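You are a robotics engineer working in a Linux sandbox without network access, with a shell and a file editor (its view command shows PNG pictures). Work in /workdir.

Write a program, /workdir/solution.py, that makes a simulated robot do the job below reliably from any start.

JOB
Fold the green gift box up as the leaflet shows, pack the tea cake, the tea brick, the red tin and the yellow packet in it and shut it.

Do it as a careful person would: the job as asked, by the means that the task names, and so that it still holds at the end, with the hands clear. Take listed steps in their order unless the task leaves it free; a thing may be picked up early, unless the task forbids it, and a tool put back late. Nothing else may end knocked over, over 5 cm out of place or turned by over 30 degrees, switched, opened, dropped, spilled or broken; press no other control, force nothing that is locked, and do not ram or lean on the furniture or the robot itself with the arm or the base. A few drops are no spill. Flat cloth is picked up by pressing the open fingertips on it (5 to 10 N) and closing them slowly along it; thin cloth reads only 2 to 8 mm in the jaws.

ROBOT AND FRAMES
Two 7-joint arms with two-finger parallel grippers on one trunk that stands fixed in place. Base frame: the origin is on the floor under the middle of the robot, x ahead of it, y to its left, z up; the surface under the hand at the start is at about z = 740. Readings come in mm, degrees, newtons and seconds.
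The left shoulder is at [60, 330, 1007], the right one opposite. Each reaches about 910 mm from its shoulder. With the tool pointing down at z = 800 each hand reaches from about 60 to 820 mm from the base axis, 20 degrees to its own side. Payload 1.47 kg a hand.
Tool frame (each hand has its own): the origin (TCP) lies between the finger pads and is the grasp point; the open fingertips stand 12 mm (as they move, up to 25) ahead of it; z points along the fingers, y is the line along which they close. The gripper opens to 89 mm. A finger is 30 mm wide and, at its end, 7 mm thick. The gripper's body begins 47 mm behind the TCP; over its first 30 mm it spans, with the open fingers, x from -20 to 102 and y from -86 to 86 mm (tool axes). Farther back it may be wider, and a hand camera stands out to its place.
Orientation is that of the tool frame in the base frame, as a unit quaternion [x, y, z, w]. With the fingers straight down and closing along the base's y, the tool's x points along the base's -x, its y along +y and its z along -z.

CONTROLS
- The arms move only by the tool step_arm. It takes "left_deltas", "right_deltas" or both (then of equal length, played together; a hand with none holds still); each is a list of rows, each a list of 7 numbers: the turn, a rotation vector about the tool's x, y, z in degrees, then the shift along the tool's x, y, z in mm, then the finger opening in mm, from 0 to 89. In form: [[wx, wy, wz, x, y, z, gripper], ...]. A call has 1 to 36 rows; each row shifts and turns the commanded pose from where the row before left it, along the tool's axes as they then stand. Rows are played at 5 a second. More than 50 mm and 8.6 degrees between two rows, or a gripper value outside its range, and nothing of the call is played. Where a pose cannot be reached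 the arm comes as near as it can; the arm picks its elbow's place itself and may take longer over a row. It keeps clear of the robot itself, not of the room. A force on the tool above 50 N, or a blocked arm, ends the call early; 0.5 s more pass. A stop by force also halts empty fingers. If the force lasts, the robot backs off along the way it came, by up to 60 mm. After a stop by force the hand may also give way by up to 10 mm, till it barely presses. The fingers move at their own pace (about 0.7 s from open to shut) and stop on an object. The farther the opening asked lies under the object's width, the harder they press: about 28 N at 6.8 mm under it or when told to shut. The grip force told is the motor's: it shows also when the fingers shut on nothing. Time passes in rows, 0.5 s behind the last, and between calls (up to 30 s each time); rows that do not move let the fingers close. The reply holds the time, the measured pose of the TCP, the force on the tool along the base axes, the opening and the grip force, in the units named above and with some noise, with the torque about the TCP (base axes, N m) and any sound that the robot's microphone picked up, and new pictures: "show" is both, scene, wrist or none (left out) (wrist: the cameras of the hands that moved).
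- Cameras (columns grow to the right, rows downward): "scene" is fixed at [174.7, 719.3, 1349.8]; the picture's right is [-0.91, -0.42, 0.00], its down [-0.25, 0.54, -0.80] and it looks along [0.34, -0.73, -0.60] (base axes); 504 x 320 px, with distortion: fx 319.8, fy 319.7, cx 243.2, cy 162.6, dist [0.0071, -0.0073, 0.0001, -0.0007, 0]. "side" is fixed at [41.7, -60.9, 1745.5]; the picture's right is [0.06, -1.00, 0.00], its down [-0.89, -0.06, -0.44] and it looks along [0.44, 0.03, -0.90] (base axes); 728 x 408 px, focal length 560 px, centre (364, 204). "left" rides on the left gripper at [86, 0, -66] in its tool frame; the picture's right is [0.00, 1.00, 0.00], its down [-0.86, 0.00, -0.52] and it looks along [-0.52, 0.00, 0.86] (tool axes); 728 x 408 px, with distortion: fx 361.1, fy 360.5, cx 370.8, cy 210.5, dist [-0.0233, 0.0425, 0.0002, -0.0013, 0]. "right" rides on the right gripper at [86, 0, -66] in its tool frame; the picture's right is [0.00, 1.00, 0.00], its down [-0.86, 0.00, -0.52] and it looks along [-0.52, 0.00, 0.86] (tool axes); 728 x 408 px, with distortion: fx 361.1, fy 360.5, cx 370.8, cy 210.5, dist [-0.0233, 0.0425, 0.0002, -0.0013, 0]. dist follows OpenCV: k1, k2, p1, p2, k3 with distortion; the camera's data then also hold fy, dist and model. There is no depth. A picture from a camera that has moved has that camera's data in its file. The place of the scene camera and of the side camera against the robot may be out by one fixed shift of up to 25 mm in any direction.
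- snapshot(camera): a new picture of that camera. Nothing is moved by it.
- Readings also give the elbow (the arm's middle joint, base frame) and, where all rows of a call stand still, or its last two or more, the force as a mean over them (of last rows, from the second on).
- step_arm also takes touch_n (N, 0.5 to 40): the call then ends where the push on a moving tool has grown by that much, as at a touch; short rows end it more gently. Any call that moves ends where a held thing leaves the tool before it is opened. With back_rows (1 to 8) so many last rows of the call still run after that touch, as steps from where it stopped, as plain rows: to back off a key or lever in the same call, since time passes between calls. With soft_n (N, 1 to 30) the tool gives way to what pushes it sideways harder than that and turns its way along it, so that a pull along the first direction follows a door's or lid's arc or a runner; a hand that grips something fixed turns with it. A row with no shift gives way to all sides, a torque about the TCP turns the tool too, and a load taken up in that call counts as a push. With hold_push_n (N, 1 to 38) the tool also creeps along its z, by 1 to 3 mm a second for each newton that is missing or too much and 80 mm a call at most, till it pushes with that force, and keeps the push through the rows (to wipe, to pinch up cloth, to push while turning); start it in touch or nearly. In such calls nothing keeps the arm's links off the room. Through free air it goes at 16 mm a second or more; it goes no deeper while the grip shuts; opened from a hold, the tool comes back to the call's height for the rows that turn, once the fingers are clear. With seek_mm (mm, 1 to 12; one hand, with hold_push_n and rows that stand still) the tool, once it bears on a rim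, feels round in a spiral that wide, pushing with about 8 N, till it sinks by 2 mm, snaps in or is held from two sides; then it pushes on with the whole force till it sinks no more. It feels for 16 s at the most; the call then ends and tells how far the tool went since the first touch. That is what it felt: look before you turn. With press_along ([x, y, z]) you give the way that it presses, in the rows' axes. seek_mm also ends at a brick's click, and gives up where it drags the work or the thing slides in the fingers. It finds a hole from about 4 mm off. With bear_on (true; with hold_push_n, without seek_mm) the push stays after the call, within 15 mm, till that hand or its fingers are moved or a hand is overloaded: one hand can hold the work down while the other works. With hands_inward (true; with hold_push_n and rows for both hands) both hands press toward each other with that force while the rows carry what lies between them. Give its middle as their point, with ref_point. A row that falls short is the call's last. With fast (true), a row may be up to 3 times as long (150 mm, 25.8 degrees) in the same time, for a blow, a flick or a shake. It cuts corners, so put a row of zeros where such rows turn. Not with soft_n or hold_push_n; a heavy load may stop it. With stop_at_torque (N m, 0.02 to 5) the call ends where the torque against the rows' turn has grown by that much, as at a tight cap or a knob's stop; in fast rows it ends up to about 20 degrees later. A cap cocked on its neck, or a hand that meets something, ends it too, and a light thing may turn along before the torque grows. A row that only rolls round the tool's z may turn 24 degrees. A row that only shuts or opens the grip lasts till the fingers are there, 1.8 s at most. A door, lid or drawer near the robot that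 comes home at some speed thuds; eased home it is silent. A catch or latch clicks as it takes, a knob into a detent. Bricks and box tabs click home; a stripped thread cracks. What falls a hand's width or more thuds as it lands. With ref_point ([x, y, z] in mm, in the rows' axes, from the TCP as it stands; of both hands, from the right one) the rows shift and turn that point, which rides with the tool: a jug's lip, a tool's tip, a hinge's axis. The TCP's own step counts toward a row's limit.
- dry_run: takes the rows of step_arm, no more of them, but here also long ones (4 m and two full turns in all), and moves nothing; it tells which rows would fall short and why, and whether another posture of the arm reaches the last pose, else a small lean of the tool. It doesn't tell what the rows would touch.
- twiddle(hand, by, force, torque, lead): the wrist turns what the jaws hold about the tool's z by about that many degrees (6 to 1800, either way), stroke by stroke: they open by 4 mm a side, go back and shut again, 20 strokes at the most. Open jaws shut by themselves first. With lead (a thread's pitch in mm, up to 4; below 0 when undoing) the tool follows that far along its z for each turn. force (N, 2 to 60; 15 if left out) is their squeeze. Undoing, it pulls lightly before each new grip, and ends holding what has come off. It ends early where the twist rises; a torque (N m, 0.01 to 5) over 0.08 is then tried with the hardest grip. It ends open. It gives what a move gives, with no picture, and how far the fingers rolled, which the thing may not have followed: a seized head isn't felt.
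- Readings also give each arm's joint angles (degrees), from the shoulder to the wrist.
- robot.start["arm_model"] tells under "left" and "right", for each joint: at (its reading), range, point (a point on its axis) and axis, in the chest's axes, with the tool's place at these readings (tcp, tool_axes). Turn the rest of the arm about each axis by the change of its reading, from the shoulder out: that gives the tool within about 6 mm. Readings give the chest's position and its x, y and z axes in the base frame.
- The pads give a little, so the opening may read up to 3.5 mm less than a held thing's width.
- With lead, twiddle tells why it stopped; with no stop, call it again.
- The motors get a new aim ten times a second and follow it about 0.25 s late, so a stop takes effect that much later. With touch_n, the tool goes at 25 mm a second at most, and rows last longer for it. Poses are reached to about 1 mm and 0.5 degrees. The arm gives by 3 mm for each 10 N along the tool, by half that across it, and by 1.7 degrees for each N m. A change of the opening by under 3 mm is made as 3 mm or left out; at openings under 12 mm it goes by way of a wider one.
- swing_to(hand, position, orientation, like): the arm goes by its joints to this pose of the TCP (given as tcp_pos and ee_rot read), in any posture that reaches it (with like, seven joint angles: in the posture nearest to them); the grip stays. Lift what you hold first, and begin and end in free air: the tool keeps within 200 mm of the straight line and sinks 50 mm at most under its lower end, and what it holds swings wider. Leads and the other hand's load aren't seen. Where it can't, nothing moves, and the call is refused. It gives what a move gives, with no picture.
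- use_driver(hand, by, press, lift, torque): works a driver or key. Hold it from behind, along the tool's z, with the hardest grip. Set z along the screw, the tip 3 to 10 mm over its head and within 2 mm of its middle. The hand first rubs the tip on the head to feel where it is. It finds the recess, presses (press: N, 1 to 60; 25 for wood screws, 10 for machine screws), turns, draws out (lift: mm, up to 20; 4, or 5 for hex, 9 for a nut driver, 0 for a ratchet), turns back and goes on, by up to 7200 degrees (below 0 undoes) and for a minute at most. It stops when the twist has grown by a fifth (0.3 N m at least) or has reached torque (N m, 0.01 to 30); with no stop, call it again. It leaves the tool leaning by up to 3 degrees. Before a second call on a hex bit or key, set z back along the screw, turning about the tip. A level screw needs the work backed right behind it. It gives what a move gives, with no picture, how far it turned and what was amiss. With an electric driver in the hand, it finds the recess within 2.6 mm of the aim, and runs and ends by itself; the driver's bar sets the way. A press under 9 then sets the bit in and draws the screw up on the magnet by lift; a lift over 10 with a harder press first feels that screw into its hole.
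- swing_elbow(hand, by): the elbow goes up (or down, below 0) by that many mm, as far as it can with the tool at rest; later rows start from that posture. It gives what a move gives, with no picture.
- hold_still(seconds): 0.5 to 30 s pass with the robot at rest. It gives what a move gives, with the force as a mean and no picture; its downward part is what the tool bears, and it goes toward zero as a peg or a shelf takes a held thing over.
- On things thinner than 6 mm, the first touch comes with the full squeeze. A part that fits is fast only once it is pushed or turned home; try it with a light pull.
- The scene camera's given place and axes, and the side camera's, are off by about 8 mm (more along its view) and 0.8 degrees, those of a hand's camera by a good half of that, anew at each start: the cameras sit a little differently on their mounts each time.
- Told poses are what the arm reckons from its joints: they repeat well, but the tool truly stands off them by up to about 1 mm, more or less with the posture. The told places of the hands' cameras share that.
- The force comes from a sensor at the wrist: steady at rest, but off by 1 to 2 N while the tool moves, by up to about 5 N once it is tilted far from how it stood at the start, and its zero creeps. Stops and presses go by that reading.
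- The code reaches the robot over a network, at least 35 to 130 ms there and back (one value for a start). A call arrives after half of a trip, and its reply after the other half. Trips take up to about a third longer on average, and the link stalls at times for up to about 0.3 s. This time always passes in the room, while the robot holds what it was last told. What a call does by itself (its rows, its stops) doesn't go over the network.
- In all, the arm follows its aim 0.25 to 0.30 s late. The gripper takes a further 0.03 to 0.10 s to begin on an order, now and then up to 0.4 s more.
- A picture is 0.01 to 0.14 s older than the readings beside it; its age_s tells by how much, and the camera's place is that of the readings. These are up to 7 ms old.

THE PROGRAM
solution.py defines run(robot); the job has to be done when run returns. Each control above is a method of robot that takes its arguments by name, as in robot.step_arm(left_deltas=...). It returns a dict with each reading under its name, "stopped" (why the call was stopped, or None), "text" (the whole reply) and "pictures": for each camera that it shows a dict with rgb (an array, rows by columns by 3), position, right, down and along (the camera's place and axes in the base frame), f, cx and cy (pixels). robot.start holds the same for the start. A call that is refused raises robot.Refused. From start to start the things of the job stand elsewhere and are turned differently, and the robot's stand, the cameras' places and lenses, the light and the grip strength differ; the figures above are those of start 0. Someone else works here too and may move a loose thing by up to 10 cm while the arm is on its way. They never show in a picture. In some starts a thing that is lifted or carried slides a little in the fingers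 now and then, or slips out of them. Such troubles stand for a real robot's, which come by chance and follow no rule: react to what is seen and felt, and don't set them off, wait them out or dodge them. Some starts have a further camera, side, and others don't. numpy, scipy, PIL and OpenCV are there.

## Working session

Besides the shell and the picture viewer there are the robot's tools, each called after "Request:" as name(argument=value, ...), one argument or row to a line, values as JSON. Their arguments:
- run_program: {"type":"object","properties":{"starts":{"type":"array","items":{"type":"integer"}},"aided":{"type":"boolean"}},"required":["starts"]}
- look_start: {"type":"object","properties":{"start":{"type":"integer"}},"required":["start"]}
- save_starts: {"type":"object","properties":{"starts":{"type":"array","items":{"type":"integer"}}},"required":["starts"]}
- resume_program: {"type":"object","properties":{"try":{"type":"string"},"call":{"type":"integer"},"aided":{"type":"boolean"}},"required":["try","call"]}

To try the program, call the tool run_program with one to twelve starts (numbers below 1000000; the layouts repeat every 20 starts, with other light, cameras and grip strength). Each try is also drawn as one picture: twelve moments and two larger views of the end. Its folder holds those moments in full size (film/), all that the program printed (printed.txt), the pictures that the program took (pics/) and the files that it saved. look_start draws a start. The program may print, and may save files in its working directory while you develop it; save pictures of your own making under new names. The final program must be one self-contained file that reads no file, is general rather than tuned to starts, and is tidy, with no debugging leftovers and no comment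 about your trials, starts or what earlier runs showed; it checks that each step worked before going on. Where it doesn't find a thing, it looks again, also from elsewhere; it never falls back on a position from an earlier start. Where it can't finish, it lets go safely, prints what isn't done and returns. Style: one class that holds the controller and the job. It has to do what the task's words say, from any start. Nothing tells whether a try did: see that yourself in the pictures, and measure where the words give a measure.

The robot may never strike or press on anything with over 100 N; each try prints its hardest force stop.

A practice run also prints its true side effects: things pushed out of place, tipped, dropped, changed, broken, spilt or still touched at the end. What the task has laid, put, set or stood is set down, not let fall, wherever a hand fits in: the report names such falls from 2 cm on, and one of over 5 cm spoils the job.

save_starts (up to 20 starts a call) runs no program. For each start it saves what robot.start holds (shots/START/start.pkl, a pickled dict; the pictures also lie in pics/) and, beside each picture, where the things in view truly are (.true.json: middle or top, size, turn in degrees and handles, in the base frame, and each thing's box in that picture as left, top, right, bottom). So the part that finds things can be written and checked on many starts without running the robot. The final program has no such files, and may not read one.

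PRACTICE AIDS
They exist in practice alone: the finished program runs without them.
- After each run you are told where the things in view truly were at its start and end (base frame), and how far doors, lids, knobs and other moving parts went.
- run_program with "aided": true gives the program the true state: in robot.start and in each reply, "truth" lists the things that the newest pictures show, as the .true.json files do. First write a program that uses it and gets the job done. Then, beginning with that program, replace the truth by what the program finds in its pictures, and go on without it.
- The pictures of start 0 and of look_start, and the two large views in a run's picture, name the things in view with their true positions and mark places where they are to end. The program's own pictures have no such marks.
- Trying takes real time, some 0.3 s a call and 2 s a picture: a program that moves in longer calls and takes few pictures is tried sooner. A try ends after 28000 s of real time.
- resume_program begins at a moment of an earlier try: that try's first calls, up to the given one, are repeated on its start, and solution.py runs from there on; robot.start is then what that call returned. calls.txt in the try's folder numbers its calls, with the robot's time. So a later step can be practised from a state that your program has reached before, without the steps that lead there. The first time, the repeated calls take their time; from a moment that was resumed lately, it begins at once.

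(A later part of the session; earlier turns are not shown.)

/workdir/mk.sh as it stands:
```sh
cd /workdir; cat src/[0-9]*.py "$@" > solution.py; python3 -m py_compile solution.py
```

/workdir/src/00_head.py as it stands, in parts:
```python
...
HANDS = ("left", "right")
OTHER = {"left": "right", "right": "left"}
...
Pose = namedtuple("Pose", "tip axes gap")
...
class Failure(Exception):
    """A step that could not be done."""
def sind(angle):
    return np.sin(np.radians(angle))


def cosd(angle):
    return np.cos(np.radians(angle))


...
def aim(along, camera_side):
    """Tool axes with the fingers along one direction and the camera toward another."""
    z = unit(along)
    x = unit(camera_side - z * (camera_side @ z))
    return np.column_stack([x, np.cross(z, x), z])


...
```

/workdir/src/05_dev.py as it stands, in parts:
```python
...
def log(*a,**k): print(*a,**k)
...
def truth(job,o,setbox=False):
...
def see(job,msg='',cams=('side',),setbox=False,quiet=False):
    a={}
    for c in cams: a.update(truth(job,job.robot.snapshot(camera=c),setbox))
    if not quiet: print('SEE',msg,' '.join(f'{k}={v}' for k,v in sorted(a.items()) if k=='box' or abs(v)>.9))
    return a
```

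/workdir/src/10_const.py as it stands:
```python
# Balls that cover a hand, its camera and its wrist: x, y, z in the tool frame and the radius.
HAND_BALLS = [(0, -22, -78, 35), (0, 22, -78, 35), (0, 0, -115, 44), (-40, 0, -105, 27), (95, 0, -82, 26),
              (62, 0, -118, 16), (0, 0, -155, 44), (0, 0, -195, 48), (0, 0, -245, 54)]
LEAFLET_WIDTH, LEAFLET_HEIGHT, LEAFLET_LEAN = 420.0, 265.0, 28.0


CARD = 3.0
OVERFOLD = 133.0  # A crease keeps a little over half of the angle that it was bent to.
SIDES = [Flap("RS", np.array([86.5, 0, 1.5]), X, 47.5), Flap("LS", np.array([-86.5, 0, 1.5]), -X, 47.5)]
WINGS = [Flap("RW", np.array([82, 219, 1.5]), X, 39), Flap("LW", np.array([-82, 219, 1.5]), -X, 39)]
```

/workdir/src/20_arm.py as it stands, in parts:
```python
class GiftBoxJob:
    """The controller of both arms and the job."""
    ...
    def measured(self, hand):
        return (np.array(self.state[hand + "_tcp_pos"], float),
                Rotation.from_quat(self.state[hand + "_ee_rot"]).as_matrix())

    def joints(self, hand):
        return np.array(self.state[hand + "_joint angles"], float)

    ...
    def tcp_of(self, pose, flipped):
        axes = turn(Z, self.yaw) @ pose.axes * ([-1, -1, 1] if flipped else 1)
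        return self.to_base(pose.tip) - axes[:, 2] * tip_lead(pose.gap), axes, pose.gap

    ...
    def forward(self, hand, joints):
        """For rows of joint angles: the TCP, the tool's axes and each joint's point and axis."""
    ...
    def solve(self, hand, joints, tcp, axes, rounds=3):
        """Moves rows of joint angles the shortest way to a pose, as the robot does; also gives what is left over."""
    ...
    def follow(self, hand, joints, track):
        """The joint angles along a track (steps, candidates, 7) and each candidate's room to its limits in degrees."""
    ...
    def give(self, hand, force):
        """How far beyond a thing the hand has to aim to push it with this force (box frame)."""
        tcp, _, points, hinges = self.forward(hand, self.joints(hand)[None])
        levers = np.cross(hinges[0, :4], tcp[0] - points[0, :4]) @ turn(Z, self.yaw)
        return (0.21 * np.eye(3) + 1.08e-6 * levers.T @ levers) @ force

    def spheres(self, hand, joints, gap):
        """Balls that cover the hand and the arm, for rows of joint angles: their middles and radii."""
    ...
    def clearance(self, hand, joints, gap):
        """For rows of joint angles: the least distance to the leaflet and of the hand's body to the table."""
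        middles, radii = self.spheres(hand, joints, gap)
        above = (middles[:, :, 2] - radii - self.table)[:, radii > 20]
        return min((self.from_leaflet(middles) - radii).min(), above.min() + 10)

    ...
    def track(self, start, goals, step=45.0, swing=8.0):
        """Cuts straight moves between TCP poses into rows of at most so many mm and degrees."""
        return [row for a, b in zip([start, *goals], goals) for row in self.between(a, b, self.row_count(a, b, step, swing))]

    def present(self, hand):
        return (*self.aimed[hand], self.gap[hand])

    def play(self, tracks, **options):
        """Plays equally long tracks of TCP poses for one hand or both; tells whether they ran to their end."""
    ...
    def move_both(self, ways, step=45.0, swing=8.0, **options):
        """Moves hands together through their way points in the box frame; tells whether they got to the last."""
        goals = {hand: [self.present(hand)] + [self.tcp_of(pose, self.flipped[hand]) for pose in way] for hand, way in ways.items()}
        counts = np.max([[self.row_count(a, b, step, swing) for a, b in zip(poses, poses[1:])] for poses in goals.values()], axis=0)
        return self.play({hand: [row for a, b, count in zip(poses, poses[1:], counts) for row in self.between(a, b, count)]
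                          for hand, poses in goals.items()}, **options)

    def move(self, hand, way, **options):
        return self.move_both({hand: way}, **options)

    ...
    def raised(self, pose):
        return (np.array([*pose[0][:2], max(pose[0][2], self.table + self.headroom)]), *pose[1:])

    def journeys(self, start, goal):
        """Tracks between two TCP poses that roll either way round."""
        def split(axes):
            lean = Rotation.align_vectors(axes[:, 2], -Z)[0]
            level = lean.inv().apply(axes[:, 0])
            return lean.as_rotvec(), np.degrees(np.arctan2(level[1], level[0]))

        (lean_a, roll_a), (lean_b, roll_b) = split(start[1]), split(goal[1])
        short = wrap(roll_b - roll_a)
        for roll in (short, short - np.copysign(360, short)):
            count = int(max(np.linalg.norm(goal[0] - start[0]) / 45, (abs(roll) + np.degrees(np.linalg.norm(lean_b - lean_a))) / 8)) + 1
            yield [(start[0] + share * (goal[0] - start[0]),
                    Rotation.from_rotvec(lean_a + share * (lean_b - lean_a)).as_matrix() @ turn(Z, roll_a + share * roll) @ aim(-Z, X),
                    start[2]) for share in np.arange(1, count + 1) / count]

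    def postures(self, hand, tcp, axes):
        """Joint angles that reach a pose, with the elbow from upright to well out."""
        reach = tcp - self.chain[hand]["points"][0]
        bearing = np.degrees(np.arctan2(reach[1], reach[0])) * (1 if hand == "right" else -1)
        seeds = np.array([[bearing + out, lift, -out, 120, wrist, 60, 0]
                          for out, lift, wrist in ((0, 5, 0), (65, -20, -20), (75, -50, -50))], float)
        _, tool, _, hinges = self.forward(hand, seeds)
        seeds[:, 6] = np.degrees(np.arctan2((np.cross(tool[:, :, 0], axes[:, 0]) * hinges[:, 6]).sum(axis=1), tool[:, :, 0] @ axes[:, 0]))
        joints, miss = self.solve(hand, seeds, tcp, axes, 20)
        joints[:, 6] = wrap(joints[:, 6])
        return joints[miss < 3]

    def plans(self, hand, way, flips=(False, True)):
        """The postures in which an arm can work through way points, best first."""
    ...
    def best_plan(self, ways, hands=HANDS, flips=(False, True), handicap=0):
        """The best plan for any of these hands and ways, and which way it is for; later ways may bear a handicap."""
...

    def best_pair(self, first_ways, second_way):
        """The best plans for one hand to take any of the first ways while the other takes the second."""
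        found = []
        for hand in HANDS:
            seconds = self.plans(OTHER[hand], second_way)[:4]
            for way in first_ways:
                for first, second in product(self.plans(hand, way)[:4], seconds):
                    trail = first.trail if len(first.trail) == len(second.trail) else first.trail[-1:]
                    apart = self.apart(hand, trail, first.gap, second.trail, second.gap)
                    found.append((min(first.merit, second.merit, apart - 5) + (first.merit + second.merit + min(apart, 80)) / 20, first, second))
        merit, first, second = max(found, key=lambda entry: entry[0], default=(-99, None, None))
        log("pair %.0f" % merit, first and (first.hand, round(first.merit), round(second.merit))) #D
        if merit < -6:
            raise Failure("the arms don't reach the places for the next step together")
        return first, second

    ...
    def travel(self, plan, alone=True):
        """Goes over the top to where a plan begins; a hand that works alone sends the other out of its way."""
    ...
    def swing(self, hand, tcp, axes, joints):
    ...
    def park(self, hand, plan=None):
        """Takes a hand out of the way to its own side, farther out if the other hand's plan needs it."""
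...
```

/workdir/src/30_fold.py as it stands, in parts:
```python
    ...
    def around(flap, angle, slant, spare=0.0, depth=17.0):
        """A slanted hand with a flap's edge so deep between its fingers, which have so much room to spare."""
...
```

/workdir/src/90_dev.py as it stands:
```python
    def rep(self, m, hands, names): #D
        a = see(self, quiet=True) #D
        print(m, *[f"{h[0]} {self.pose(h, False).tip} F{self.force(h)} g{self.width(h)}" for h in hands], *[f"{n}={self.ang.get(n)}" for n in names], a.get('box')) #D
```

View /workdir/runs/027_start0/film.png

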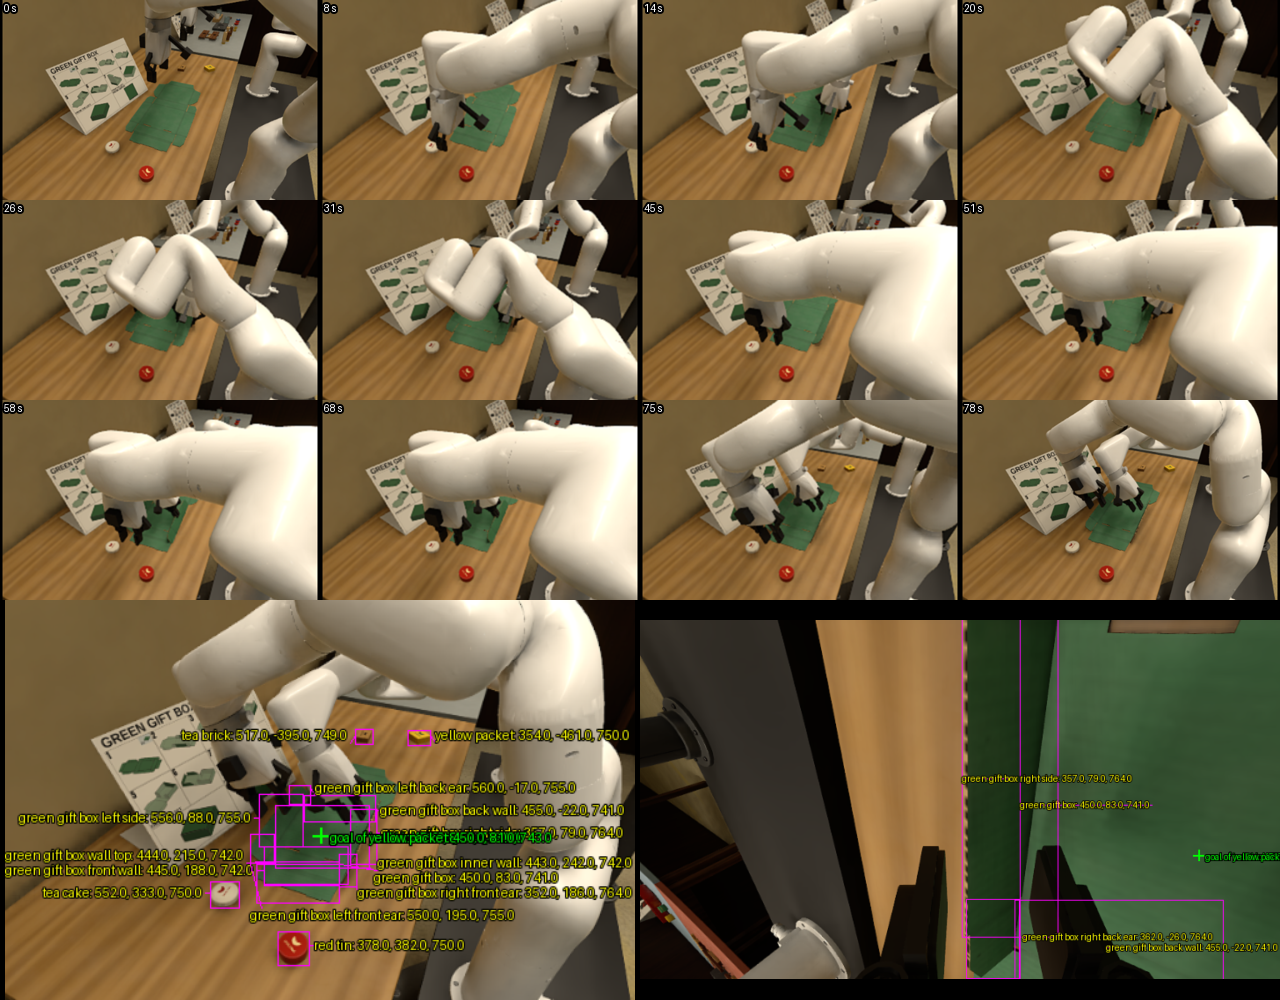

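```bash
cd /workdir && cat > w/e13.py <<'EOF'

def run(robot):
    b=GiftBoxJob(robot); see(b,setbox=True)
    flap=SIDES[0]; now=b.ang['RS']; slant=65
    way=[b.around(flap, now, slant, 24, -25)._replace(tip=b.around(flap, now, slant, 24).tip + 45 * Z, gap=50),
                    b.around(flap, now, slant, 24), *(b.around(flap, angle, slant) for angle in np.linspace(now, slant, 5)),
                    *(b.around(flap, angle, angle) for angle in np.linspace(slant, OVERFOLD, 8))]
    for h in HANDS:
        for p in b.plans(h,way): print(h,p.flipped,round(p.merit),p.trail[0],p.trail[-1])
    plan,_=b.best_plan([way]); hand=b.travel(plan)
    print('at',b.joints(hand),'plan',plan.trail[1])
    goals=[b.tcp_of(p,b.flipped[hand]) for p in way]
    tr,room=b.follow(hand,b.joints(hand)[None],b.track(b.present(hand),goals)); print(room,tr[-1])
    way=[p._replace(tip=p.tip+60*Z) for p in way]
    rows=[];last=b.aimed[hand]
    for p in way:
        tcp,axes,gap=b.tcp_of(p,b.flipped[hand])
        rows.append([*map(float,Rotation.from_matrix(last[1].T@axes).as_rotvec(degrees=True)),*map(float,last[1].T@(tcp-last[0])),30.]); last=(tcp,axes)
    t=time.time(); o=robot.dry_run(**{hand+'_deltas':rows}); print(time.time()-t,{k:v for k,v in o.items() if k!='truth'})
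    for p in way[::2]:
        tr,room=b.follow(hand,b.joints(hand)[None],b.track(b.present(hand),[b.tcp_of(p,b.flipped[hand])]))
        b.move(hand,[p,p,p]); print(b.joints(hand),tr[-1,0]-b.joints(hand))
EOF
sh mk.sh w/e13.py
```

```text
(no output)
```

Request:
resume_program(
  try="027_start0",
  call=17,
  aided=true,
)

```text
start 0: the program ran to its end; ended at 62 s after 15 calls; force stops 0; side effects: none; picture: runs/028_start0/film.png
truly, at the start (base frame, mm): green gift box middle [443.0, 84.0, 741.0], turned -177.0 degrees; tea cake middle [552.0, 333.0, 750.0], turned -88.0 degrees; green gift box inside top [444.0, 83.0, 743.0], turned -177.0 degrees; tea brick middle [517.0, -395.0, 749.0], turned 95.0 degrees; red tin middle [378.0, 382.0, 750.0], turned 154.0 degrees; yellow packet middle [354.0, -461.0, 750.0], turned 141.0 degrees; green gift box front wall middle [438.0, 189.0, 741.0], turned to -0.0 degrees (shut 90.0, open 0.0); green gift box wall top middle [437.0, 216.0, 741.0], turned to -0.0 degrees (shut 90.0, open 0.0); green gift box inner wall middle [436.0, 243.0, 741.0], turned to 0.0 degrees (shut 90.0, open 0.0); green gift box right front ear middle [328.0, 186.0, 741.0], turned to -0.0 degrees (shut 90.0, open 0.0); green gift box lid middle [453.0, -121.0, 741.0], turned to 0.0 degrees (shut 90.0, open 0.0); green gift box lid flap middle [458.0, -216.0, 741.0], turned to 0.0 degrees (shut 90.0, open 0.0); green gift box left front ear middle [548.0, 197.0, 741.0], turned to -0.0 degrees (shut 90.0, open 0.0); green gift box right lid wing middle [354.0, -129.0, 741.0], turned to 0.0 degrees (shut 90.0, open 0.0); green gift box right side middle [333.0, 79.0, 741.0], turned to 0.0 degrees (shut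 90.0, open 0.0); green gift box left lid wing middle [554.0, -119.0, 741.0], turned to 0.0 degrees (shut 90.0, open 0.0)
truly, at the end (base frame, mm): green gift box middle [443.0, 84.0, 742.0], turned -177.0 degrees; tea cake middle [552.0, 333.0, 750.0], turned -88.0 degrees; green gift box inside top [443.0, 83.0, 743.0], turned -177.0 degrees; tea brick middle [517.0, -395.0, 749.0], turned 95.0 degrees; red tin middle [378.0, 382.0, 750.0], turned 154.0 degrees; yellow packet middle [354.0, -461.0, 750.0], turned 141.0 degrees; green gift box right side middle [338.0, 79.0, 756.0], turned to 38.2 degrees (shut 90.0, open 0.0); green gift box right back ear middle [344.0, -26.0, 756.0], turned to 0.0 degrees (shut 90.0, open 0.0); green gift box right front ear middle [332.0, 186.0, 756.0], turned to 0.0 degrees (shut 90.0, open 0.0); green gift box back wall middle [449.0, -21.0, 742.0], turned to -0.2 degrees (shut 90.0, open 0.0); green gift box front wall middle [437.0, 189.0, 741.0], turned to 0.0 degrees (shut 90.0, open 0.0); green gift box wall top middle [436.0, 216.0, 742.0], turned to 0.0 degrees (shut 90.0, open 0.0); green gift box left side middle [548.0, 90.0, 756.0], turned to 36.4 degrees (shut 90.0, open 0.0); green gift box inner wall middle [434.0, 243.0, 742.0], turned to 0.0 degrees (shut 90.0, open 0.0); green gift box left back ear middle [554.0, -15.0, 756.0], turned to 0.0 degrees (shut 90.0, open 0.0); green gift box left front ear middle [542.0, 197.0, 755.0], turned to 0.0 degrees (shut 90.0, open 0.0)
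truly, parts that move: green gift box front wall turns from 90 (shut) to 0 (open) degrees: -0 at the start, -0 to -0 on the way, 0 at the end; green gift box wall top turns from 90 (shut) to 0 (open) degrees: -0 at the start, -0 to -0 on the way, 0 at the end; green gift box inner wall turns from 90 (shut) to 0 (open) degrees: 0 at the start, 0 to 0 on the way, 0 at the end; green gift box right front ear turns from 90 (shut) to 0 (open) degrees: -0 at the start, -0 to -0 on the way, 0 at the end; green gift box lid turns from 90 (shut) to 0 (open) degrees: 0 at the start, 0 to 0.1 on the way, 0.1 at the end; green gift box lid flap turns from 90 (shut) to 0 (open) degrees: 0 at the start, 0 to 0 on the way, 0 at the end; green gift box left front ear turns from 90 (shut) to 0 (open) degrees: -0 at the start, -0 to -0 on the way, 0 at the end; green gift box right lid wing turns from 90 (shut) to 0 (open) degrees: 0 at the start, 0 to 0.1 on the way, 0.1 at the end
  -49.6 154.3 -62.7  54.9  11.6] [ 59.7  44.2 -41.1 100.8  40.2  92.3 -86.6]
left False -33 [ 42.8 -23.    9.2 158.2 -31.1  33.6 169.2] [ 15.4  36.   12.1 103.2  13.5  79.7 113.7]
left False -89 [  85.4  -26.1  -32.7  155.6  -52.9   45.1 -175.1] [  52.4   40.5  -31.6  101.4   34.9   88.8 -262.8]
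left False -93 [ 104.5  -34.   -49.6  154.3  -62.7   54.9 -168.4] [  59.7   44.2  -41.1  100.7   40.2   92.3 -266.6]
right False 24 [121.1   3.9 -57.5 132.7 -31.7  36.9  -4.7] [ 47.   54.6 -11.5  70.1  31.9  94.7 -64.5]
right False 24 [ 62.    2.2   2.1 132.3 -36.4  38.7  -1.4] [ 27.7  55.3  19.2  71.5  10.8  89.  -52.8]
right True -2 [121.2   4.  -57.5 132.7 -31.6  36.9 175.3] [ 47.   54.5 -11.5  70.1  31.9  94.7 115.5]
right False -13 [164.6 -18.5 -96.4 129.9 -56.5  51.1  11.6] [ 185.3  -73.  -118.2   70.7  -25.3   92.3  -31.8]
right True -24 [ 62.    2.3   2.2 132.2 -36.4  38.7 178.6] [ 27.7  55.3  19.2  71.5  10.8  89.  127.2]
right True -39 [ 164.7  -18.5  -96.4  129.9  -56.5   51.1 -168.4] [ 185.3  -73.  -118.2   70.7  -25.3   92.3 -211.8]
plan right 24 False 0
arrived right [0.7 0.7 1.7]
at [ 175.3  -32.2 -107.   130.2  -74.5   54.6   24.4] plan [116.1  17.2 -53.4 135.9 -21.5  23.1  -8.6]
[-8.9] [[ 183.9  -76.  -113.7   70.3  -29.8   93.9  -29.5]]
0.8186044692993164 {'stopped': None, 'text': 'right hand would fall short: row 15 (row 15: joint 1 at its end (1 is at the shoulder); short by 8.0 mm and 10.0 degrees; another posture of the arm reaches the last pose)', 'right hand would fall short': 'row 15 (row 15: joint 1 at its end (1 is at the shoulder); short by 8.0 mm and 10.0 degrees; another posture of the arm reaches the last pose)', 'pictures': {}}
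[164.5 -27.3 -94.  129.3 -64.3  57.3  16.1] [ 0.2  0.8 -0.4  0.   0.4 -0.6 -0.2]
[ 172.7  -30.  -104.   130.4  -70.8   54.5   21.8] [ 0.6  0.8 -0.7 -0.1  0.4 -0.6 -0.2]
[ 171.7  -29.9 -103.3  129.7  -70.1   54.8   20.3] [ 0.2  0.1 -0.1 -0.1 -0.1  0.   0. ]
[ 171.1  -30.1 -103.2  128.8  -69.8   55.    18.8] [ 0.1  0.1 -0.1 -0.  -0.1  0.   0.2]
[ 167.9  -35.9 -101.6  124.3  -61.7   57.1    8.3] [ 0.3  0.2 -0.3 -0.1  0.1  0.   0.1]
[ 168.4  -48.4 -102.7  111.1  -47.5   67.4   -8.4] [ 0.2  0.4 -0.1  0.  -0.1 -0.2  0.3]
[ 174.   -59.8 -106.2   93.2  -36.5   81.5  -19.6] [-0.   0.2 -0.1  0.   0.2 -0.2  0.1]
CUT [' far as the arm can: row 2 (row 2: joint 1 at its end (1 is at the shoulder); short by 2.0 mm and 3.0 degrees)'] None
[175.2 -78.7 -94.   81.3 -46.3  97.  -15.6] [  7.9   7.1 -16.4 -11.8  19.3   1.6 -11.6]
```

```bash
cd /workdir && cat > w/e14.py <<'EOF'

def run(robot):
    b=GiftBoxJob(robot)
    hand='right'
    for tcp in ([410,-400,950.],[400,-50,930.]):
        tcp=np.array(tcp); axes=aim(-Z,-X)
        for like in b.postures(hand,tcp,axes):
            t=b.state['time_s']; b.swing(hand,tcp,axes,like); print('like',like,'got',b.joints(hand),b.state['right_elbow'],b.state['time_s']-t)
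        for by in (30,30,-30,-30,-60):
            t=b.state['time_s']; b.state=robot.swing_elbow(hand=hand,by=by); print(by,b.joints(hand),b.state['right_elbow'],b.state['time_s']-t,b.state['stopped'])
        print(b.state['text'][:300])
        if tcp[1]<-100: b.park('left')
EOF
sh mk.sh w/e14.py
```

```text
(no output)
```

Request:
run_program(
  starts=[0],
  aided=true,
)

```text
start 0: the program ran to its end; ended at 35 s after 17 calls; force stops 0; side effects: none; picture: runs/029_start0/film.png
truly, at the start (base frame, mm): green gift box middle [443.0, 84.0, 741.0], turned -177.0 degrees; tea cake middle [552.0, 333.0, 750.0], turned -88.0 degrees; green gift box inside top [444.0, 83.0, 743.0], turned -177.0 degrees; tea brick middle [517.0, -395.0, 749.0], turned 95.0 degrees; red tin middle [378.0, 382.0, 750.0], turned 154.0 degrees; yellow packet middle [354.0, -461.0, 750.0], turned 141.0 degrees; green gift box front wall middle [438.0, 189.0, 741.0], turned to -0.0 degrees (shut 90.0, open 0.0); green gift box wall top middle [437.0, 216.0, 741.0], turned to -0.0 degrees (shut 90.0, open 0.0); green gift box inner wall middle [436.0, 243.0, 741.0], turned to 0.0 degrees (shut 90.0, open 0.0); green gift box right front ear middle [328.0, 186.0, 741.0], turned to -0.0 degrees (shut 90.0, open 0.0); green gift box lid middle [453.0, -121.0, 741.0], turned to 0.0 degrees (shut 90.0, open 0.0); green gift box lid flap middle [458.0, -216.0, 741.0], turned to 0.0 degrees (shut 90.0, open 0.0); green gift box left front ear middle [548.0, 197.0, 741.0], turned to -0.0 degrees (shut 90.0, open 0.0); green gift box right lid wing middle [354.0, -129.0, 741.0], turned to 0.0 degrees (shut 90.0, open 0.0); green gift box right side middle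 [333.0, 79.0, 741.0], turned to 0.0 degrees (shut 90.0, open 0.0); green gift box left lid wing middle [554.0, -119.0, 741.0], turned to 0.0 degrees (shut 90.0, open 0.0)
truly, at the end (base frame, mm): green gift box middle [443.0, 84.0, 741.0], turned -177.0 degrees; tea cake middle [552.0, 333.0, 750.0], turned -88.0 degrees; green gift box inside top [444.0, 83.0, 743.0], turned -177.0 degrees; tea brick middle [517.0, -395.0, 749.0], turned 95.0 degrees; red tin middle [378.0, 382.0, 750.0], turned 154.0 degrees; yellow packet middle [354.0, -461.0, 750.0], turned 141.0 degrees; green gift box back wall middle [449.0, -21.0, 741.0], turned to -0.0 degrees (shut 90.0, open 0.0); green gift box right back ear middle [339.0, -26.0, 741.0], turned to 0.0 degrees (shut 90.0, open 0.0); green gift box lid middle [453.0, -121.0, 741.0], turned to 0.0 degrees (shut 90.0, open 0.0); green gift box right lid wing middle [354.0, -129.0, 741.0], turned to 0.0 degrees (shut 90.0, open 0.0); green gift box right side middle [333.0, 79.0, 741.0], turned to 0.0 degrees (shut 90.0, open 0.0); green gift box left back ear middle [558.0, -15.0, 741.0], turned to 0.0 degrees (shut 90.0, open 0.0); green gift box left lid wing middle [554.0, -119.0, 741.0], turned to 0.0 degrees (shut 90.0, open 0.0); green gift box lid flap middle [458.0, -216.0, 741.0], turned to 0.0 degrees (shut 90.0, open 0.0); green gift box inner wall middle [436.0, 243.0, 741.0], turned to 0.0 degrees (shut 90.0, open 0.0); green gift box wall top middle [437.0, 216.0, 741.0], turned to -0.0 degrees (shut 90.0, open 0.0)
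truly, parts that move: green gift box front wall turns from 90 (shut) to 0 (open) degrees: -0 at the start, -0 to -0 on the way, -0 at the end; green gift box wall top turns from 90 (shut) to 0 (open) degrees: -0 at the start, -0 to -0 on the way, -0 at the end; green gift box inner wall turns from 90 (shut) to 0 (open) degrees: 0 at the start, 0 to 0 on the way, 0 at the end; green gift box right front ear turns from 90 (shut) to 0 (open) degrees: -0 at the start, -0 to -0 on the way, -0 at the end; green gift box lid turns from 90 (shut) to 0 (open) degrees: 0 at the start, 0 to 0 on the way, 0 at the end; green gift box lid flap turns from 90 (shut) to 0 (open) degrees: 0 at the start, 0 to 0 on the way, 0 at the end; green gift box left front ear turns from 90 (shut) to 0 (open) degrees: -0 at the start, -0 to -0 on the way, -0 at the end; green gift box right lid wing turns from 90 (shut) to 0 (open) degrees: 0 at the start, 0 to 0 on the way, 0 at the end
like [-11.3 -20.8   0.  140.5   0.   60.2 168.7] got [-11.  -20.8  -0.3 140.5  -0.2  60.2 168.9] [6.1, -320.0, 1300.0] 7.0
like [  42.2  -31.8  -47.6  139.4  -25.3   65.6 -169.6] got [  44.8  -33.4  -49.6  139.2  -27.1   66.4 -167.9] [-5.9, -452.2, 1270.1] 7.300000000000001
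like [  57.   -43.2  -57.7  138.   -37.3   72.7 -159.3] got [  56.1  -42.4  -57.2  138.2  -36.4   72.  -159.9] [-2.0, -500.9, 1241.9] 1.0999999999999996
30 [  45.6  -33.9  -50.2  139.2  -27.7   66.7 -167.4] [-6.1, -455.0, 1269.2] 1.0999999999999996 None
30 [  33.6  -27.9  -40.6  139.9  -19.8   63.4 -174.2] [-5.8, -414.9, 1284.9] 1.1000000000000014 None
-30 [  50.8  -37.6  -53.9  138.7  -31.8   68.9 -163.9] [-5.0, -476.0, 1258.1] 1.1999999999999993 None
-30 [  60.8  -47.5  -59.6  137.5  -40.9   75.6 -156. ] [2.9, -525.2, 1225.1] 1.0999999999999979 None
-60 [  71.   -61.9  -62.3  135.9  -51.3   86.8 -146.9] [24.0, -579.0, 1166.9] 1.2000000000000028 None
time_s: 21.1
left_tcp_pos: [424.0, 185.5, 1036.9]
left_ee_rot: [0.0, 1.0, 0.0, 0.0]
left_ft_force: [0.0, 0.1, 0.0]
left_torque: [-0.02, 0.0, 0.0]
left_gripper_width: 88.8
left_finger_force: 0.0
left_joint angles: [39.0, -17.6, -15.1, 122.7, -4.7, 74.4, -154.1]
left_elbow: [37.0, 366.0, 1301.9]
right
like [  39.5   -3.1   -0.   126.8    0.    56.3 -140.5] got [  39.7   -3.1   -0.2  126.8    0.    56.3 -140.6] [87.9, -307.1, 1302.1] 2.299999999999997
like [ 113.1  -10.1  -71.3  126.6  -11.4   57.2 -131.6] got [ 109.6   -8.2  -68.3  126.5   -9.1   57.  -133.5] [114.0, -335.0, 1300.1] 2.200000000000003
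like [ 131.1  -37.6  -80.2  124.2  -40.1   68.9 -109.8] got [ 130.7  -36.5  -80.4  124.3  -39.    68.1 -110.7] [208.1, -423.1, 1247.9] 1.3999999999999986
30 [ 125.9  -24.2  -80.   125.6  -27.2   61.7 -119.5] [167.1, -389.8, 1278.1] 1.1999999999999993 None
30 [ 118.3  -13.8  -75.6  126.5  -15.7   58.  -128.4] [132.2, -356.1, 1295.1] 1.1000000000000014 None
-30 [ 128.3  -29.8  -80.5  125.   -32.8   64.4 -115.3] [186.0, -406.1, 1265.9] 1.1999999999999993 None
-30 [ 131.4  -38.8  -80.1  124.1  -41.1   69.6 -109.1] [216.1, -428.0, 1241.1] 1.0 None
-60 [ 136.3  -54.9  -77.2  122.4  -53.8   80.9 -100.2] [264.0, -454.1, 1185.3] 1.2000000000000028 None
time_s: 34.7
left_tcp_pos: [410.0, 400.1, 949.6]
left_ee_rot: [0.0, 1.0, 0.0, 0.0]
left_ft_force: [-0.2, -0.1, 0.0]
left_torque: [0.01, -0.04, 0.0]
left_gripper_width: 88.8
left_finger_force: 0.1
left_joint angles: [31.7, -27.1, -39.0, 140.0, -18.8, 63.0, -175.3]
left_elbow: [-4.9, 409.1, 1286.1]
ri
```

```bash
cd /workdir && python3 - <<'EOF'
s=open('src/20_arm.py').read()
a=s.index("    def journeys(self"); b=s.index("    def postures(self")
s=s[:a]+s[b:]
a=s.index("    def best_pair(self")
s=s[:a]+'''    def best_pair(self, first_ways, second_ways, handicap=0):
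        """The best plans for one hand to take any of the first ways while the other takes any of the second."""
        found = []
        for hand in HANDS:
            firsts, seconds = ([(plan, index) for index, way in enumerate(ways) for plan in self.plans(arm, way)[:4] if plan.merit > -10]
                               for arm, ways in ((hand, first_ways), (OTHER[hand], second_ways)))
            for (first, i), (second, j) in product(firsts, seconds):
                trail = first.trail if len(first.trail) == len(second.trail) else first.trail[-1:]
                apart = self.apart(hand, trail, first.gap, second.trail, second.gap)
                merit = min(first.merit, second.merit, apart - 5) + (first.merit + second.merit + min(apart, 80)) / 20
                found.append((merit - handicap * (i + j), (first, second), (i, j), apart))
        merit, plans, indices, apart = max(found, key=lambda entry: entry[0], default=(-99, None, None, 0))
        log("pair %.0f" % merit, plans and (plans[0].hand, round(plans[0].merit), round(plans[1].merit), round(apart), indices)) #D
        if merit < -6:
            raise Failure("the arms don't reach the places for the next step together")
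        return plans, indices

    def approach(self, way, hands=HANDS, flips=(False, True)):
        """Brings the best placed of these hands to the first way point, in a posture that suits them all."""
        return self.travel(self.best_plan([way], hands, flips)[0])

    @staticmethod
    def resting(roll, outward=0):
        """Joint angles that hold a hand high up at its own side."""
        return np.array([-10 - outward, -20, 0, 130, 0, 70, roll], float)

    def room_along(self, hand, stops, gap):
        """The least distance to anything while an arm swings through these postures."""
        trail = np.vstack([np.linspace(a, b, 14) for a, b in zip([self.joints(hand), *stops], stops)])[2:-1]
        middles, radii = self.spheres(hand, trail, gap)
        above = (middles[:, :, 2] - radii).min() - (self.table + self.headroom - 85)
        return min(self.clearance(hand, trail, gap), self.apart(hand, trail, gap) - 10, above)

    def rise(self, hand):
        if self.aimed[hand][0][2] < self.table + self.headroom - 5:
            self.play({hand: self.track(self.present(hand), [self.raised(self.present(hand))])})

    def travel(self, plan, alone=True):
        """Goes over the top to where a plan begins; a hand that works alone sends the other out of its way."""
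        hand, goal = plan.hand, plan.trail[0]
        self.rise(hand)
        direct = np.vstack([np.linspace(self.joints(hand), goal, 10), plan.trail])
        if alone and self.apart(hand, direct, max(plan.gap, self.gap[hand])) < 30:
            self.park(OTHER[hand], plan)
        before, after = self.resting(self.joints(hand)[6]), self.resting(goal[6])
        higher = [self.solve(hand, joints[None], at[0] + 110 * Z, axes[0], 8)[0][0] for joints in (self.joints(hand), goal)
                  for at, axes, _, _ in [self.forward(hand, joints[None])]]
        routes = [[], higher[1:], higher, [before], [after], [before, after], [after, higher[1]], [higher[0], before, after, higher[1]]]
        for stop in max(routes, key=lambda stops: min(self.room_along(hand, stops + [goal], self.gap[hand]), 25) - 2 * len(stops)):
            self.swing(hand, stop)
        self.swing(hand, goal, self.raised(self.tcp_of(plan.start, plan.flipped)))
        self.flipped[hand] = plan.flipped
        if not self.move(hand, [plan.start] * 4):
            raise Failure(f"the {hand} hand was stopped on its way")
        log("arrived", hand, self.measured(hand)[0] - self.aimed[hand][0]) if np.linalg.norm(self.measured(hand)[0] - self.aimed[hand][0]) > 1.5 else 0 #D
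        log("posture", hand, self.joints(hand) - plan.trail[1]) if np.abs(self.joints(hand) - plan.trail[1]).max() > 10 else 0 #D
        self.zero[hand], self.aimed[hand] = np.array(self.state[hand + "_ft_force"]), self.measured(hand)
        return hand

    def swing(self, hand, joints, target=None):
        """Takes an arm by its joints to a posture; if that is refused, the hand goes there in a straight line."""
        tcp, axes = target[:2] if target else (part[0] for part in self.forward(hand, joints[None])[:2])
        if np.abs(joints - self.joints(hand)).max() < 3:
            return
        try:
            self.state = self.robot.swing_to(hand=hand, position=tcp.tolist(), like=joints.tolist(),
                                             orientation=Rotation.from_matrix(axes).as_quat().tolist())
        except self.robot.Refused as refusal:
            log("swing refused", str(refusal)[:150]) #D
            self.play({hand: self.track(self.present(hand), [(tcp, axes, self.gap[hand])])})
        self.aimed[hand] = self.measured(hand)

    def park(self, hand, plan=None):
        """Takes a hand out of the way to its own side, farther out if the other hand's plan needs it."""
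        self.rise(hand)
        for outward in (0, 20, 40):
            joints = self.resting(self.joints(hand)[6], outward)
            if plan is None or self.apart(hand, joints[None], self.gap[hand], plan.trail, plan.gap) > 40:
                break
        self.swing(hand, joints)
'''
open('src/20_arm.py','w').write(s)
EOF
cat > src/30_fold.py <<'EOF'

    # ---- folding

    @staticmethod
    def at_edge(flap, angle, lean, gap, below=0.0, offset=0.0):
        """An open hand, leaning outward, whose outer finger meets a flap with its pad so far past the edge."""
        radial, normal = cosd(angle) * flap.out + sind(angle) * Z, cosd(angle) * Z - sind(angle) * flap.out
        along, across = -sind(lean) * flap.out - cosd(lean) * Z, cosd(lean) * flap.out - sind(lean) * Z
        edge = flap.crease + flap.length * radial - (1.5 if below else 0.7) * normal
        corner = edge + below * (along if angle + lean < 90 else -radial)
        return Pose(corner - across * gap / 2 + offset, aim(along, np.cross(flap.out, Z)), gap)

    def on_edge(self, hand, flap, angle, lean, gap, below, inward, upward):
        """The same, pushing toward the crease and round it with these forces."""
        force = upward * (cosd(angle) * Z - sind(angle) * flap.out) - inward * (cosd(angle) * flap.out + sind(angle) * Z)
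        return self.at_edge(flap, angle, lean, gap, below, self.give(hand, force) + 0.1 * (force @ flap.out) * flap.out)

    @staticmethod
    def strokes(flap, lean):
        """Steps (see on_edge) that lift a flap off the table by its edge, and then bend it over by its face."""
        gap = min(flap.length + 8, 56)
        lift = ((0, np.degrees(3.6 / gap), gap, 0, 18, -2), (8, -3, gap, 0, 21, 2), (16, -2, gap + 4, 0, 24, 4),
                (25, 3, gap + 4, 0, 21, 4), (35, 8, gap + 4, 0, 19, 4), (45, 13, gap + 4, 0, 18, 4))
        bend = ((15, 6, gap, 10, 3, 0), (25, 8, gap, 10, 7, 2), (35, 10, 40, 10, 8, 4), (50, 12, 32, 10, 6, 4), (65, 12, 24, 10, 5, 3),
                *((angle, 12 + (lean - 12) * share, 17, 11, 0, 4 + 2 * share)
                  for angle, share in zip(np.linspace(78, OVERFOLD, 6), (0.2, 0.5, 0.8, 1, 1, 1))))
        return lift, bend

    def outline(self, flap, lean):
        lift, bend = self.strokes(flap, lean)
        return [self.at_edge(flap, 0, 6, lift[0][2], 0, 15 * flap.out + 50 * Z)] + [self.at_edge(flap, *step[:4]) for step in lift + bend]

    def bend_up(self, work, seconds):
        """Each hand raises its flap from the table and creases it; work maps a hand to its flap and its last lean."""
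        def each(way, **options):
            self.move_both({hand: way(hand, flap, *self.strokes(flap, lean)) for hand, (flap, lean) in work.items()}, **options)

        names = [f.name for f, _ in work.values()] #D
        each(lambda hand, flap, lift, bend: [self.at_edge(flap, 0, 6, lift[0][2], 0, 7 * flap.out + up * Z) for up in (4, 4, -1.5, -1.5)])
        each(lambda hand, flap, lift, bend: [self.at_edge(flap, 0, 6, lift[0][2], 0, -1.5 * Z), self.on_edge(hand, flap, 0, 6, lift[0][2], 0, 16, -5)], step=4)
        self.rep('preload', work, names) #D
        each(lambda hand, flap, lift, bend: [self.on_edge(hand, flap, *step) for step in lift], step=4, swing=4)
        self.rep('first', work, names) #D
        each(lambda hand, flap, lift, bend: [self.on_edge(hand, flap, 30, 8, lift[-1][2], 0, 3, 0), self.at_edge(flap, 20, 6, lift[-1][2], 0, 12 * flap.out),
                                             self.at_edge(flap, *bend[0][:4], 10 * flap.out)], step=8)
        each(lambda hand, flap, lift, bend: [self.on_edge(hand, flap, *step) for step in bend], step=6, swing=4)
        self.rep('second', work, names) #D
        self.state = self.robot.hold_still(seconds=seconds)
        self.rep('held', work, names) #D
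        each(lambda hand, flap, lift, bend: [self.at_edge(flap, *step[:4]) for step in bend[:4:-1]]
             + [self.at_edge(flap, 66, 8, 30, 10, up * Z) for up in (0, 40)], step=12)
        self.rep('free', work, names) #D

    def squeeze_up(self, flaps, seconds):
        """Raises two opposite flaps by pushing them toward each other."""
        leans = (18, 8, 28, 0, 36)
        plans, picks = self.best_pair(*([self.outline(flap, lean) for lean in leans] for flap in flaps), handicap=1)
        self.bend_up({self.travel(plan, alone=plan is plans[0]): (flap, leans[pick]) for plan, flap, pick in zip(plans, flaps, picks)}, seconds)

    def hold_down(self, spot, away, force, ways):
        """One hand presses the card to the table at a spot while the other goes to where one of the ways begins."""
        stances = [aim(-cosd(lean) * Z - sind(lean) * away, away) for lean in (0, 15, 30)]
        poses = [[Pose(spot + (15 * abs(axes[2, 0]) + lift) * Z, axes, 60) for lift in (60, 0)] for axes in stances]
        (holder, worker), (stance, index) = self.best_pair(poses, ways, handicap=1)
        hand, down = self.travel(holder), poses[stance][1]
        self.move(hand, [down._replace(tip=down.tip + 8 * Z)])
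        self.move(hand, [down._replace(tip=down.tip + lift) for lift in (3 * Z, self.give(hand, -force * Z))], step=4)
        self.rep('holding', [hand], []) #D
        return self.travel(worker, alone=False), index

    def let_go(self, hand):
        now = self.pose(hand, aimed=False)
        self.move(hand, [now, now._replace(tip=now.tip + 70 * Z)], step=25)

    @staticmethod
    def ear_way(side, end, wall):
        """Way points for shut fingers to push an ear in; side and end are signs along x and y, wall is the side's angle."""
        up, inward = cosd(wall) * side * X + sind(wall) * Z, cosd(wall) * Z - sind(wall) * side * X

        def pose(angle, clear=0.0, rise=0.0):
            along, normal = cosd(angle) * end * Y + sind(angle) * inward, cosd(angle) * inward - sind(angle) * end * Y
            roll = np.clip(angle, 45, 135) - 90
            facing = cosd(roll) * side * X + sind(roll) * end * Y
            tip = np.array([side * 86.5, end * 78.2, 1.5]) + 18 * up + 36 * along - (9 + clear) * normal
            return Pose(tip + rise * Z, aim(-Z, side * facing), 0)

        return [pose(0, 26, 50), pose(0, 26), *(pose(angle) for angle in np.linspace(0, OVERFOLD, 9)), pose(100), pose(70, 6), pose(70, 6, 55)]

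    def fold_ears(self, end, walls):
        ways = [self.ear_way(side, end, wall) for side, wall in zip((1, -1), walls)]
        hand, _ = self.hold_down(np.array([0, 105 if end < 0 else -105, CARD]), -end * Y, 25, [ways[0] + ways[1]])
        for way, name in zip(ways, 'RL'):
            self.move(hand, way[:2])
            self.move(hand, way[2:-3], step=12)
            name += 'BF'[end < 0] + 'E' #D
            self.rep('over', [hand], [name, name[0] + 'S']) #D
            self.state = self.robot.hold_still(seconds=6)
            self.move(hand, way[-3:], step=20)
            self.rep('open', [hand], [name, name[0] + 'S']) #D
        self.let_go(OTHER[hand])
EOF
sed -i 's/^OVERFOLD = 133.0/OVERFOLD = 135.0/' src/10_const.py
cat > w/e15.py <<'EOF'

def run(robot):
    b=GiftBoxJob(robot); truth(b,robot.start,True)
    b.squeeze_up(SIDES,25)
    for end in (1,-1):
        b.park('left'); b.park('right'); see(b,setbox=True)
        b.fold_ears(end,(b.ang['RS'],b.ang['LS']))
    b.park('left'); b.park('right'); see(b)
EOF
sh mk.sh w/e15.py
```

```text
(no output)
```

Request:
run_program(
  starts=[0],
  aided=true,
)

```text
start 0: the program ran to its end; ended at 180 s after 72 calls; force stops 0; side effects: none; picture: runs/030_start0/film.png
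truly, at the start (base frame, mm): green gift box middle [443.0, 84.0, 741.0], turned -177.0 degrees; tea cake middle [552.0, 333.0, 750.0], turned -88.0 degrees; green gift box inside top [444.0, 83.0, 743.0], turned -177.0 degrees; tea brick middle [517.0, -395.0, 749.0], turned 95.0 degrees; red tin middle [378.0, 382.0, 750.0], turned 154.0 degrees; yellow packet middle [354.0, -461.0, 750.0], turned 141.0 degrees; green gift box front wall middle [438.0, 189.0, 741.0], turned to -0.0 degrees (shut 90.0, open 0.0); green gift box wall top middle [437.0, 216.0, 741.0], turned to -0.0 degrees (shut 90.0, open 0.0); green gift box inner wall middle [436.0, 243.0, 741.0], turned to 0.0 degrees (shut 90.0, open 0.0); green gift box right front ear middle [328.0, 186.0, 741.0], turned to -0.0 degrees (shut 90.0, open 0.0); green gift box lid middle [453.0, -121.0, 741.0], turned to 0.0 degrees (shut 90.0, open 0.0); green gift box lid flap middle [458.0, -216.0, 741.0], turned to 0.0 degrees (shut 90.0, open 0.0); green gift box left front ear middle [548.0, 197.0, 741.0], turned to -0.0 degrees (shut 90.0, open 0.0); green gift box right lid wing middle [354.0, -129.0, 741.0], turned to 0.0 degrees (shut 90.0, open 0.0); green gift box right side middle [333.0, 79.0, 741.0], turned to 0.0 degrees (shut 90.0, open 0.0); green gift box left lid wing middle [554.0, -119.0, 741.0], turned to 0.0 degrees (shut 90.0, open 0.0)
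truly, at the end (base frame, mm): green gift box middle [440.0, 85.0, 742.0], turned -177.0 degrees; tea cake middle [552.0, 333.0, 750.0], turned -88.0 degrees; green gift box inside top [440.0, 83.0, 743.0], turned -177.0 degrees; tea brick middle [517.0, -395.0, 749.0], turned 95.0 degrees; red tin middle [378.0, 382.0, 750.0], turned 154.0 degrees; yellow packet middle [354.0, -461.0, 750.0], turned 141.0 degrees; green gift box inner wall middle [431.0, 243.0, 742.0], turned to -0.0 degrees (shut 90.0, open 0.0); green gift box wall top middle [432.0, 216.0, 742.0], turned to 0.8 degrees (shut 90.0, open 0.0); green gift box lid flap middle [457.0, -216.0, 741.0], turned to 0.0 degrees (shut 90.0, open 0.0); green gift box left front ear middle [502.0, 171.0, 774.0], turned to 81.5 degrees (shut 90.0, open 0.0); green gift box right front ear middle [371.0, 163.0, 771.0], turned to 82.7 degrees (shut 90.0, open 0.0); green gift box front wall middle [434.0, 190.0, 741.0], turned to -0.0 degrees (shut 90.0, open 0.0); green gift box lid middle [451.0, -120.0, 741.0], turned to 0.0 degrees (shut 90.0, open 0.0); green gift box right lid wing middle [351.0, -129.0, 742.0], turned to 0.1 degrees (shut 90.0, open 0.0); green gift box left lid wing middle [551.0, -118.0, 742.0], turned to 0.1 degrees (shut 90.0, open 0.0); green gift box left side middle [534.0, 90.0, 764.0], turned to 69.8 degrees (shut 90.0, open 0.0)
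truly, parts that move: green gift box front wall turns from 90 (shut) to 0 (open) degrees: -0 at the start, -0.1 to -0 on the way, -0 at the end; green gift box wall top turns from 90 (shut) to 0 (open) degrees: -0 at the start, -0 to 0.8 on the way, 0.8 at the end; green gift box inner wall turns from 90 (shut) to 0 (open) degrees: 0 at the start, 0 to 0 on the way, -0 at the end; green gift box right front ear turns from 90 (shut) to 0 (open) degrees: -0 at the start, -6.8 to 141.2 on the way, 82.7 at the end; green gift box lid turns from 90 (shut) to 0 (open) degrees: 0 at the start, 0 to 0.5 on the way, 0 at the end; green gift box lid flap turns from 90 (shut) to 0 (open) degrees: 0 at the start, 0 to 0 on the way, 0 at the end; green gift box left front ear turns from 90 (shut) to 0 (open) degrees: -0 at the start, -0 to 140.5 on the way, 81.5 at the end; green gift box right lid wing turns from 90 (shut) to 0 (open) degrees: 0 at the start, 0 to 0.1 on the way, 0.1 at the end
pair 18 ('right', 24, 16, 29, (2, 0))
preload r [103.3   0.6   2.5] F[11.4 -1.4  3.8] g58.4 l [-104.9    0.8    2.6] F[-13.2  -2.2   4.4] g58.4 RS=-0.0 LS=-0.0 (444.0, 84.0, 741.0, -177.0, 0)
first r [89.   2.2 39.1] F[13.4  0.3  6.9] g62.0 l [-88.9   0.4  39. ] F[-12.8  -0.5   6.7] g62.0 RS=44.1 LS=43.7 (443.0, 83.0, 741.0, -177.0, 0)
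second r [54.1  0.3 33.1] F[6.4 0.8 5.1] g18.0 l [-52.5   0.6  29.8] F[-4.2 -0.9  2.2] g17.2 RS=137.9 LS=131.1 (439.0, 84.0, 741.0, -177.0, 0)
held r [53.2  0.2 32.7] F[4.6 0.5 3.7] g17.6 l [-52.    0.5  29.4] F[-3.6 -1.   1.8] g17.2 RS=139.4 LS=132.7 (439.0, 84.0, 741.0, -177.0, 0)
free r [90.7 -0.3 76.3] F[-0.1 -0.2 -0.1] g30.4 l [-90.9  -0.6  76.4] F[ 0.3 -0.5  0. ] g29.6 RS=83.1 LS=78.8 (440.0, 84.0, 742.0, -177.0, 0)
SEE  LS=78.8 box=(440.0, 84.0, 742.0, -177.0, 0)
pair 27 ('left', 24, 23, 73, (2, 0))
holding l [   1.5 -104.3    9.9] F[ 1.7  1.6 23.2] g62.0 (440.0, 84.0, 741.0, -177.0, 0)
over r [56.9 58.8 22.8] F[-0.4  0.3 -0.2] g0.0 RBE=140.3 RS=79.9 (440.0, 84.0, 742.0, -177.0, 0)
open r [ 60.4 104.5  78. ] F[-0.  -0.2 -0.1] g0.0 RBE=81.6 RS=78.3 (440.0, 85.0, 742.0, -177.0, 0)
over r [-59.2  58.7  25.3] F[-0.1  0.6  0. ] g0.0 LBE=139.9 LS=73.6 (440.0, 85.0, 742.0, -177.0, 0)
open r [-62.  104.6  79.5] F[ 0.2  0.1 -0.5] g0.0 LBE=81.9 LS=72.6 (440.0, 85.0, 742.0, -177.0, 0)
CUT [] stopped in row 4 (left hand): the held thing left the tool; the commanded pose is now the measured one
SEE  LS=72.6 box=(439.0, 85.0, 742.0, -177.0, 0)
pair 21 ('right', 24, 18, 73, (2, 0))
holding r [  1.7 105.2   9.5] F[ 2.6 -0.7 23.2] g62.0 (439.0, 85.0, 741.0, -177.0, 0)
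over l [ 58.3 -58.8  25.3] F[-0.4 -1.1 -0.1] g0.0 RFE=141.2 RS=78.1 (440.0, 85.0, 741.0, -177.0, 0)
open l [  61.2 -104.5   79.7] F[ 0.1 -0.4 -0.2] g0.0 RFE=82.8 RS=76.7 (440.0, 85.0, 741.0, -177.0, 0)
over l [-62.5 -58.5  27.5] F[ 0.  -1.2 -0.1] g0.0 LFE=140.5 LS=70.0 (440.0, 85.0, 741.0, -177.0, 0)
open l [ -65.  -103.9   81.9] F[-0.3 -0.1  0.1] g0.0 LFE=81.5 LS=69.8 (440.0, 85.0, 741.0, -177.0, 0)
CUT [] stopped in row 4 (right hand): the held thing left the tool; the commanded pose is now the measured one
SEE  LFE=81.5 LS=69.8 RFE=82.7 box=(440.0, 85.0, 742.0, -177.0, 0)
```

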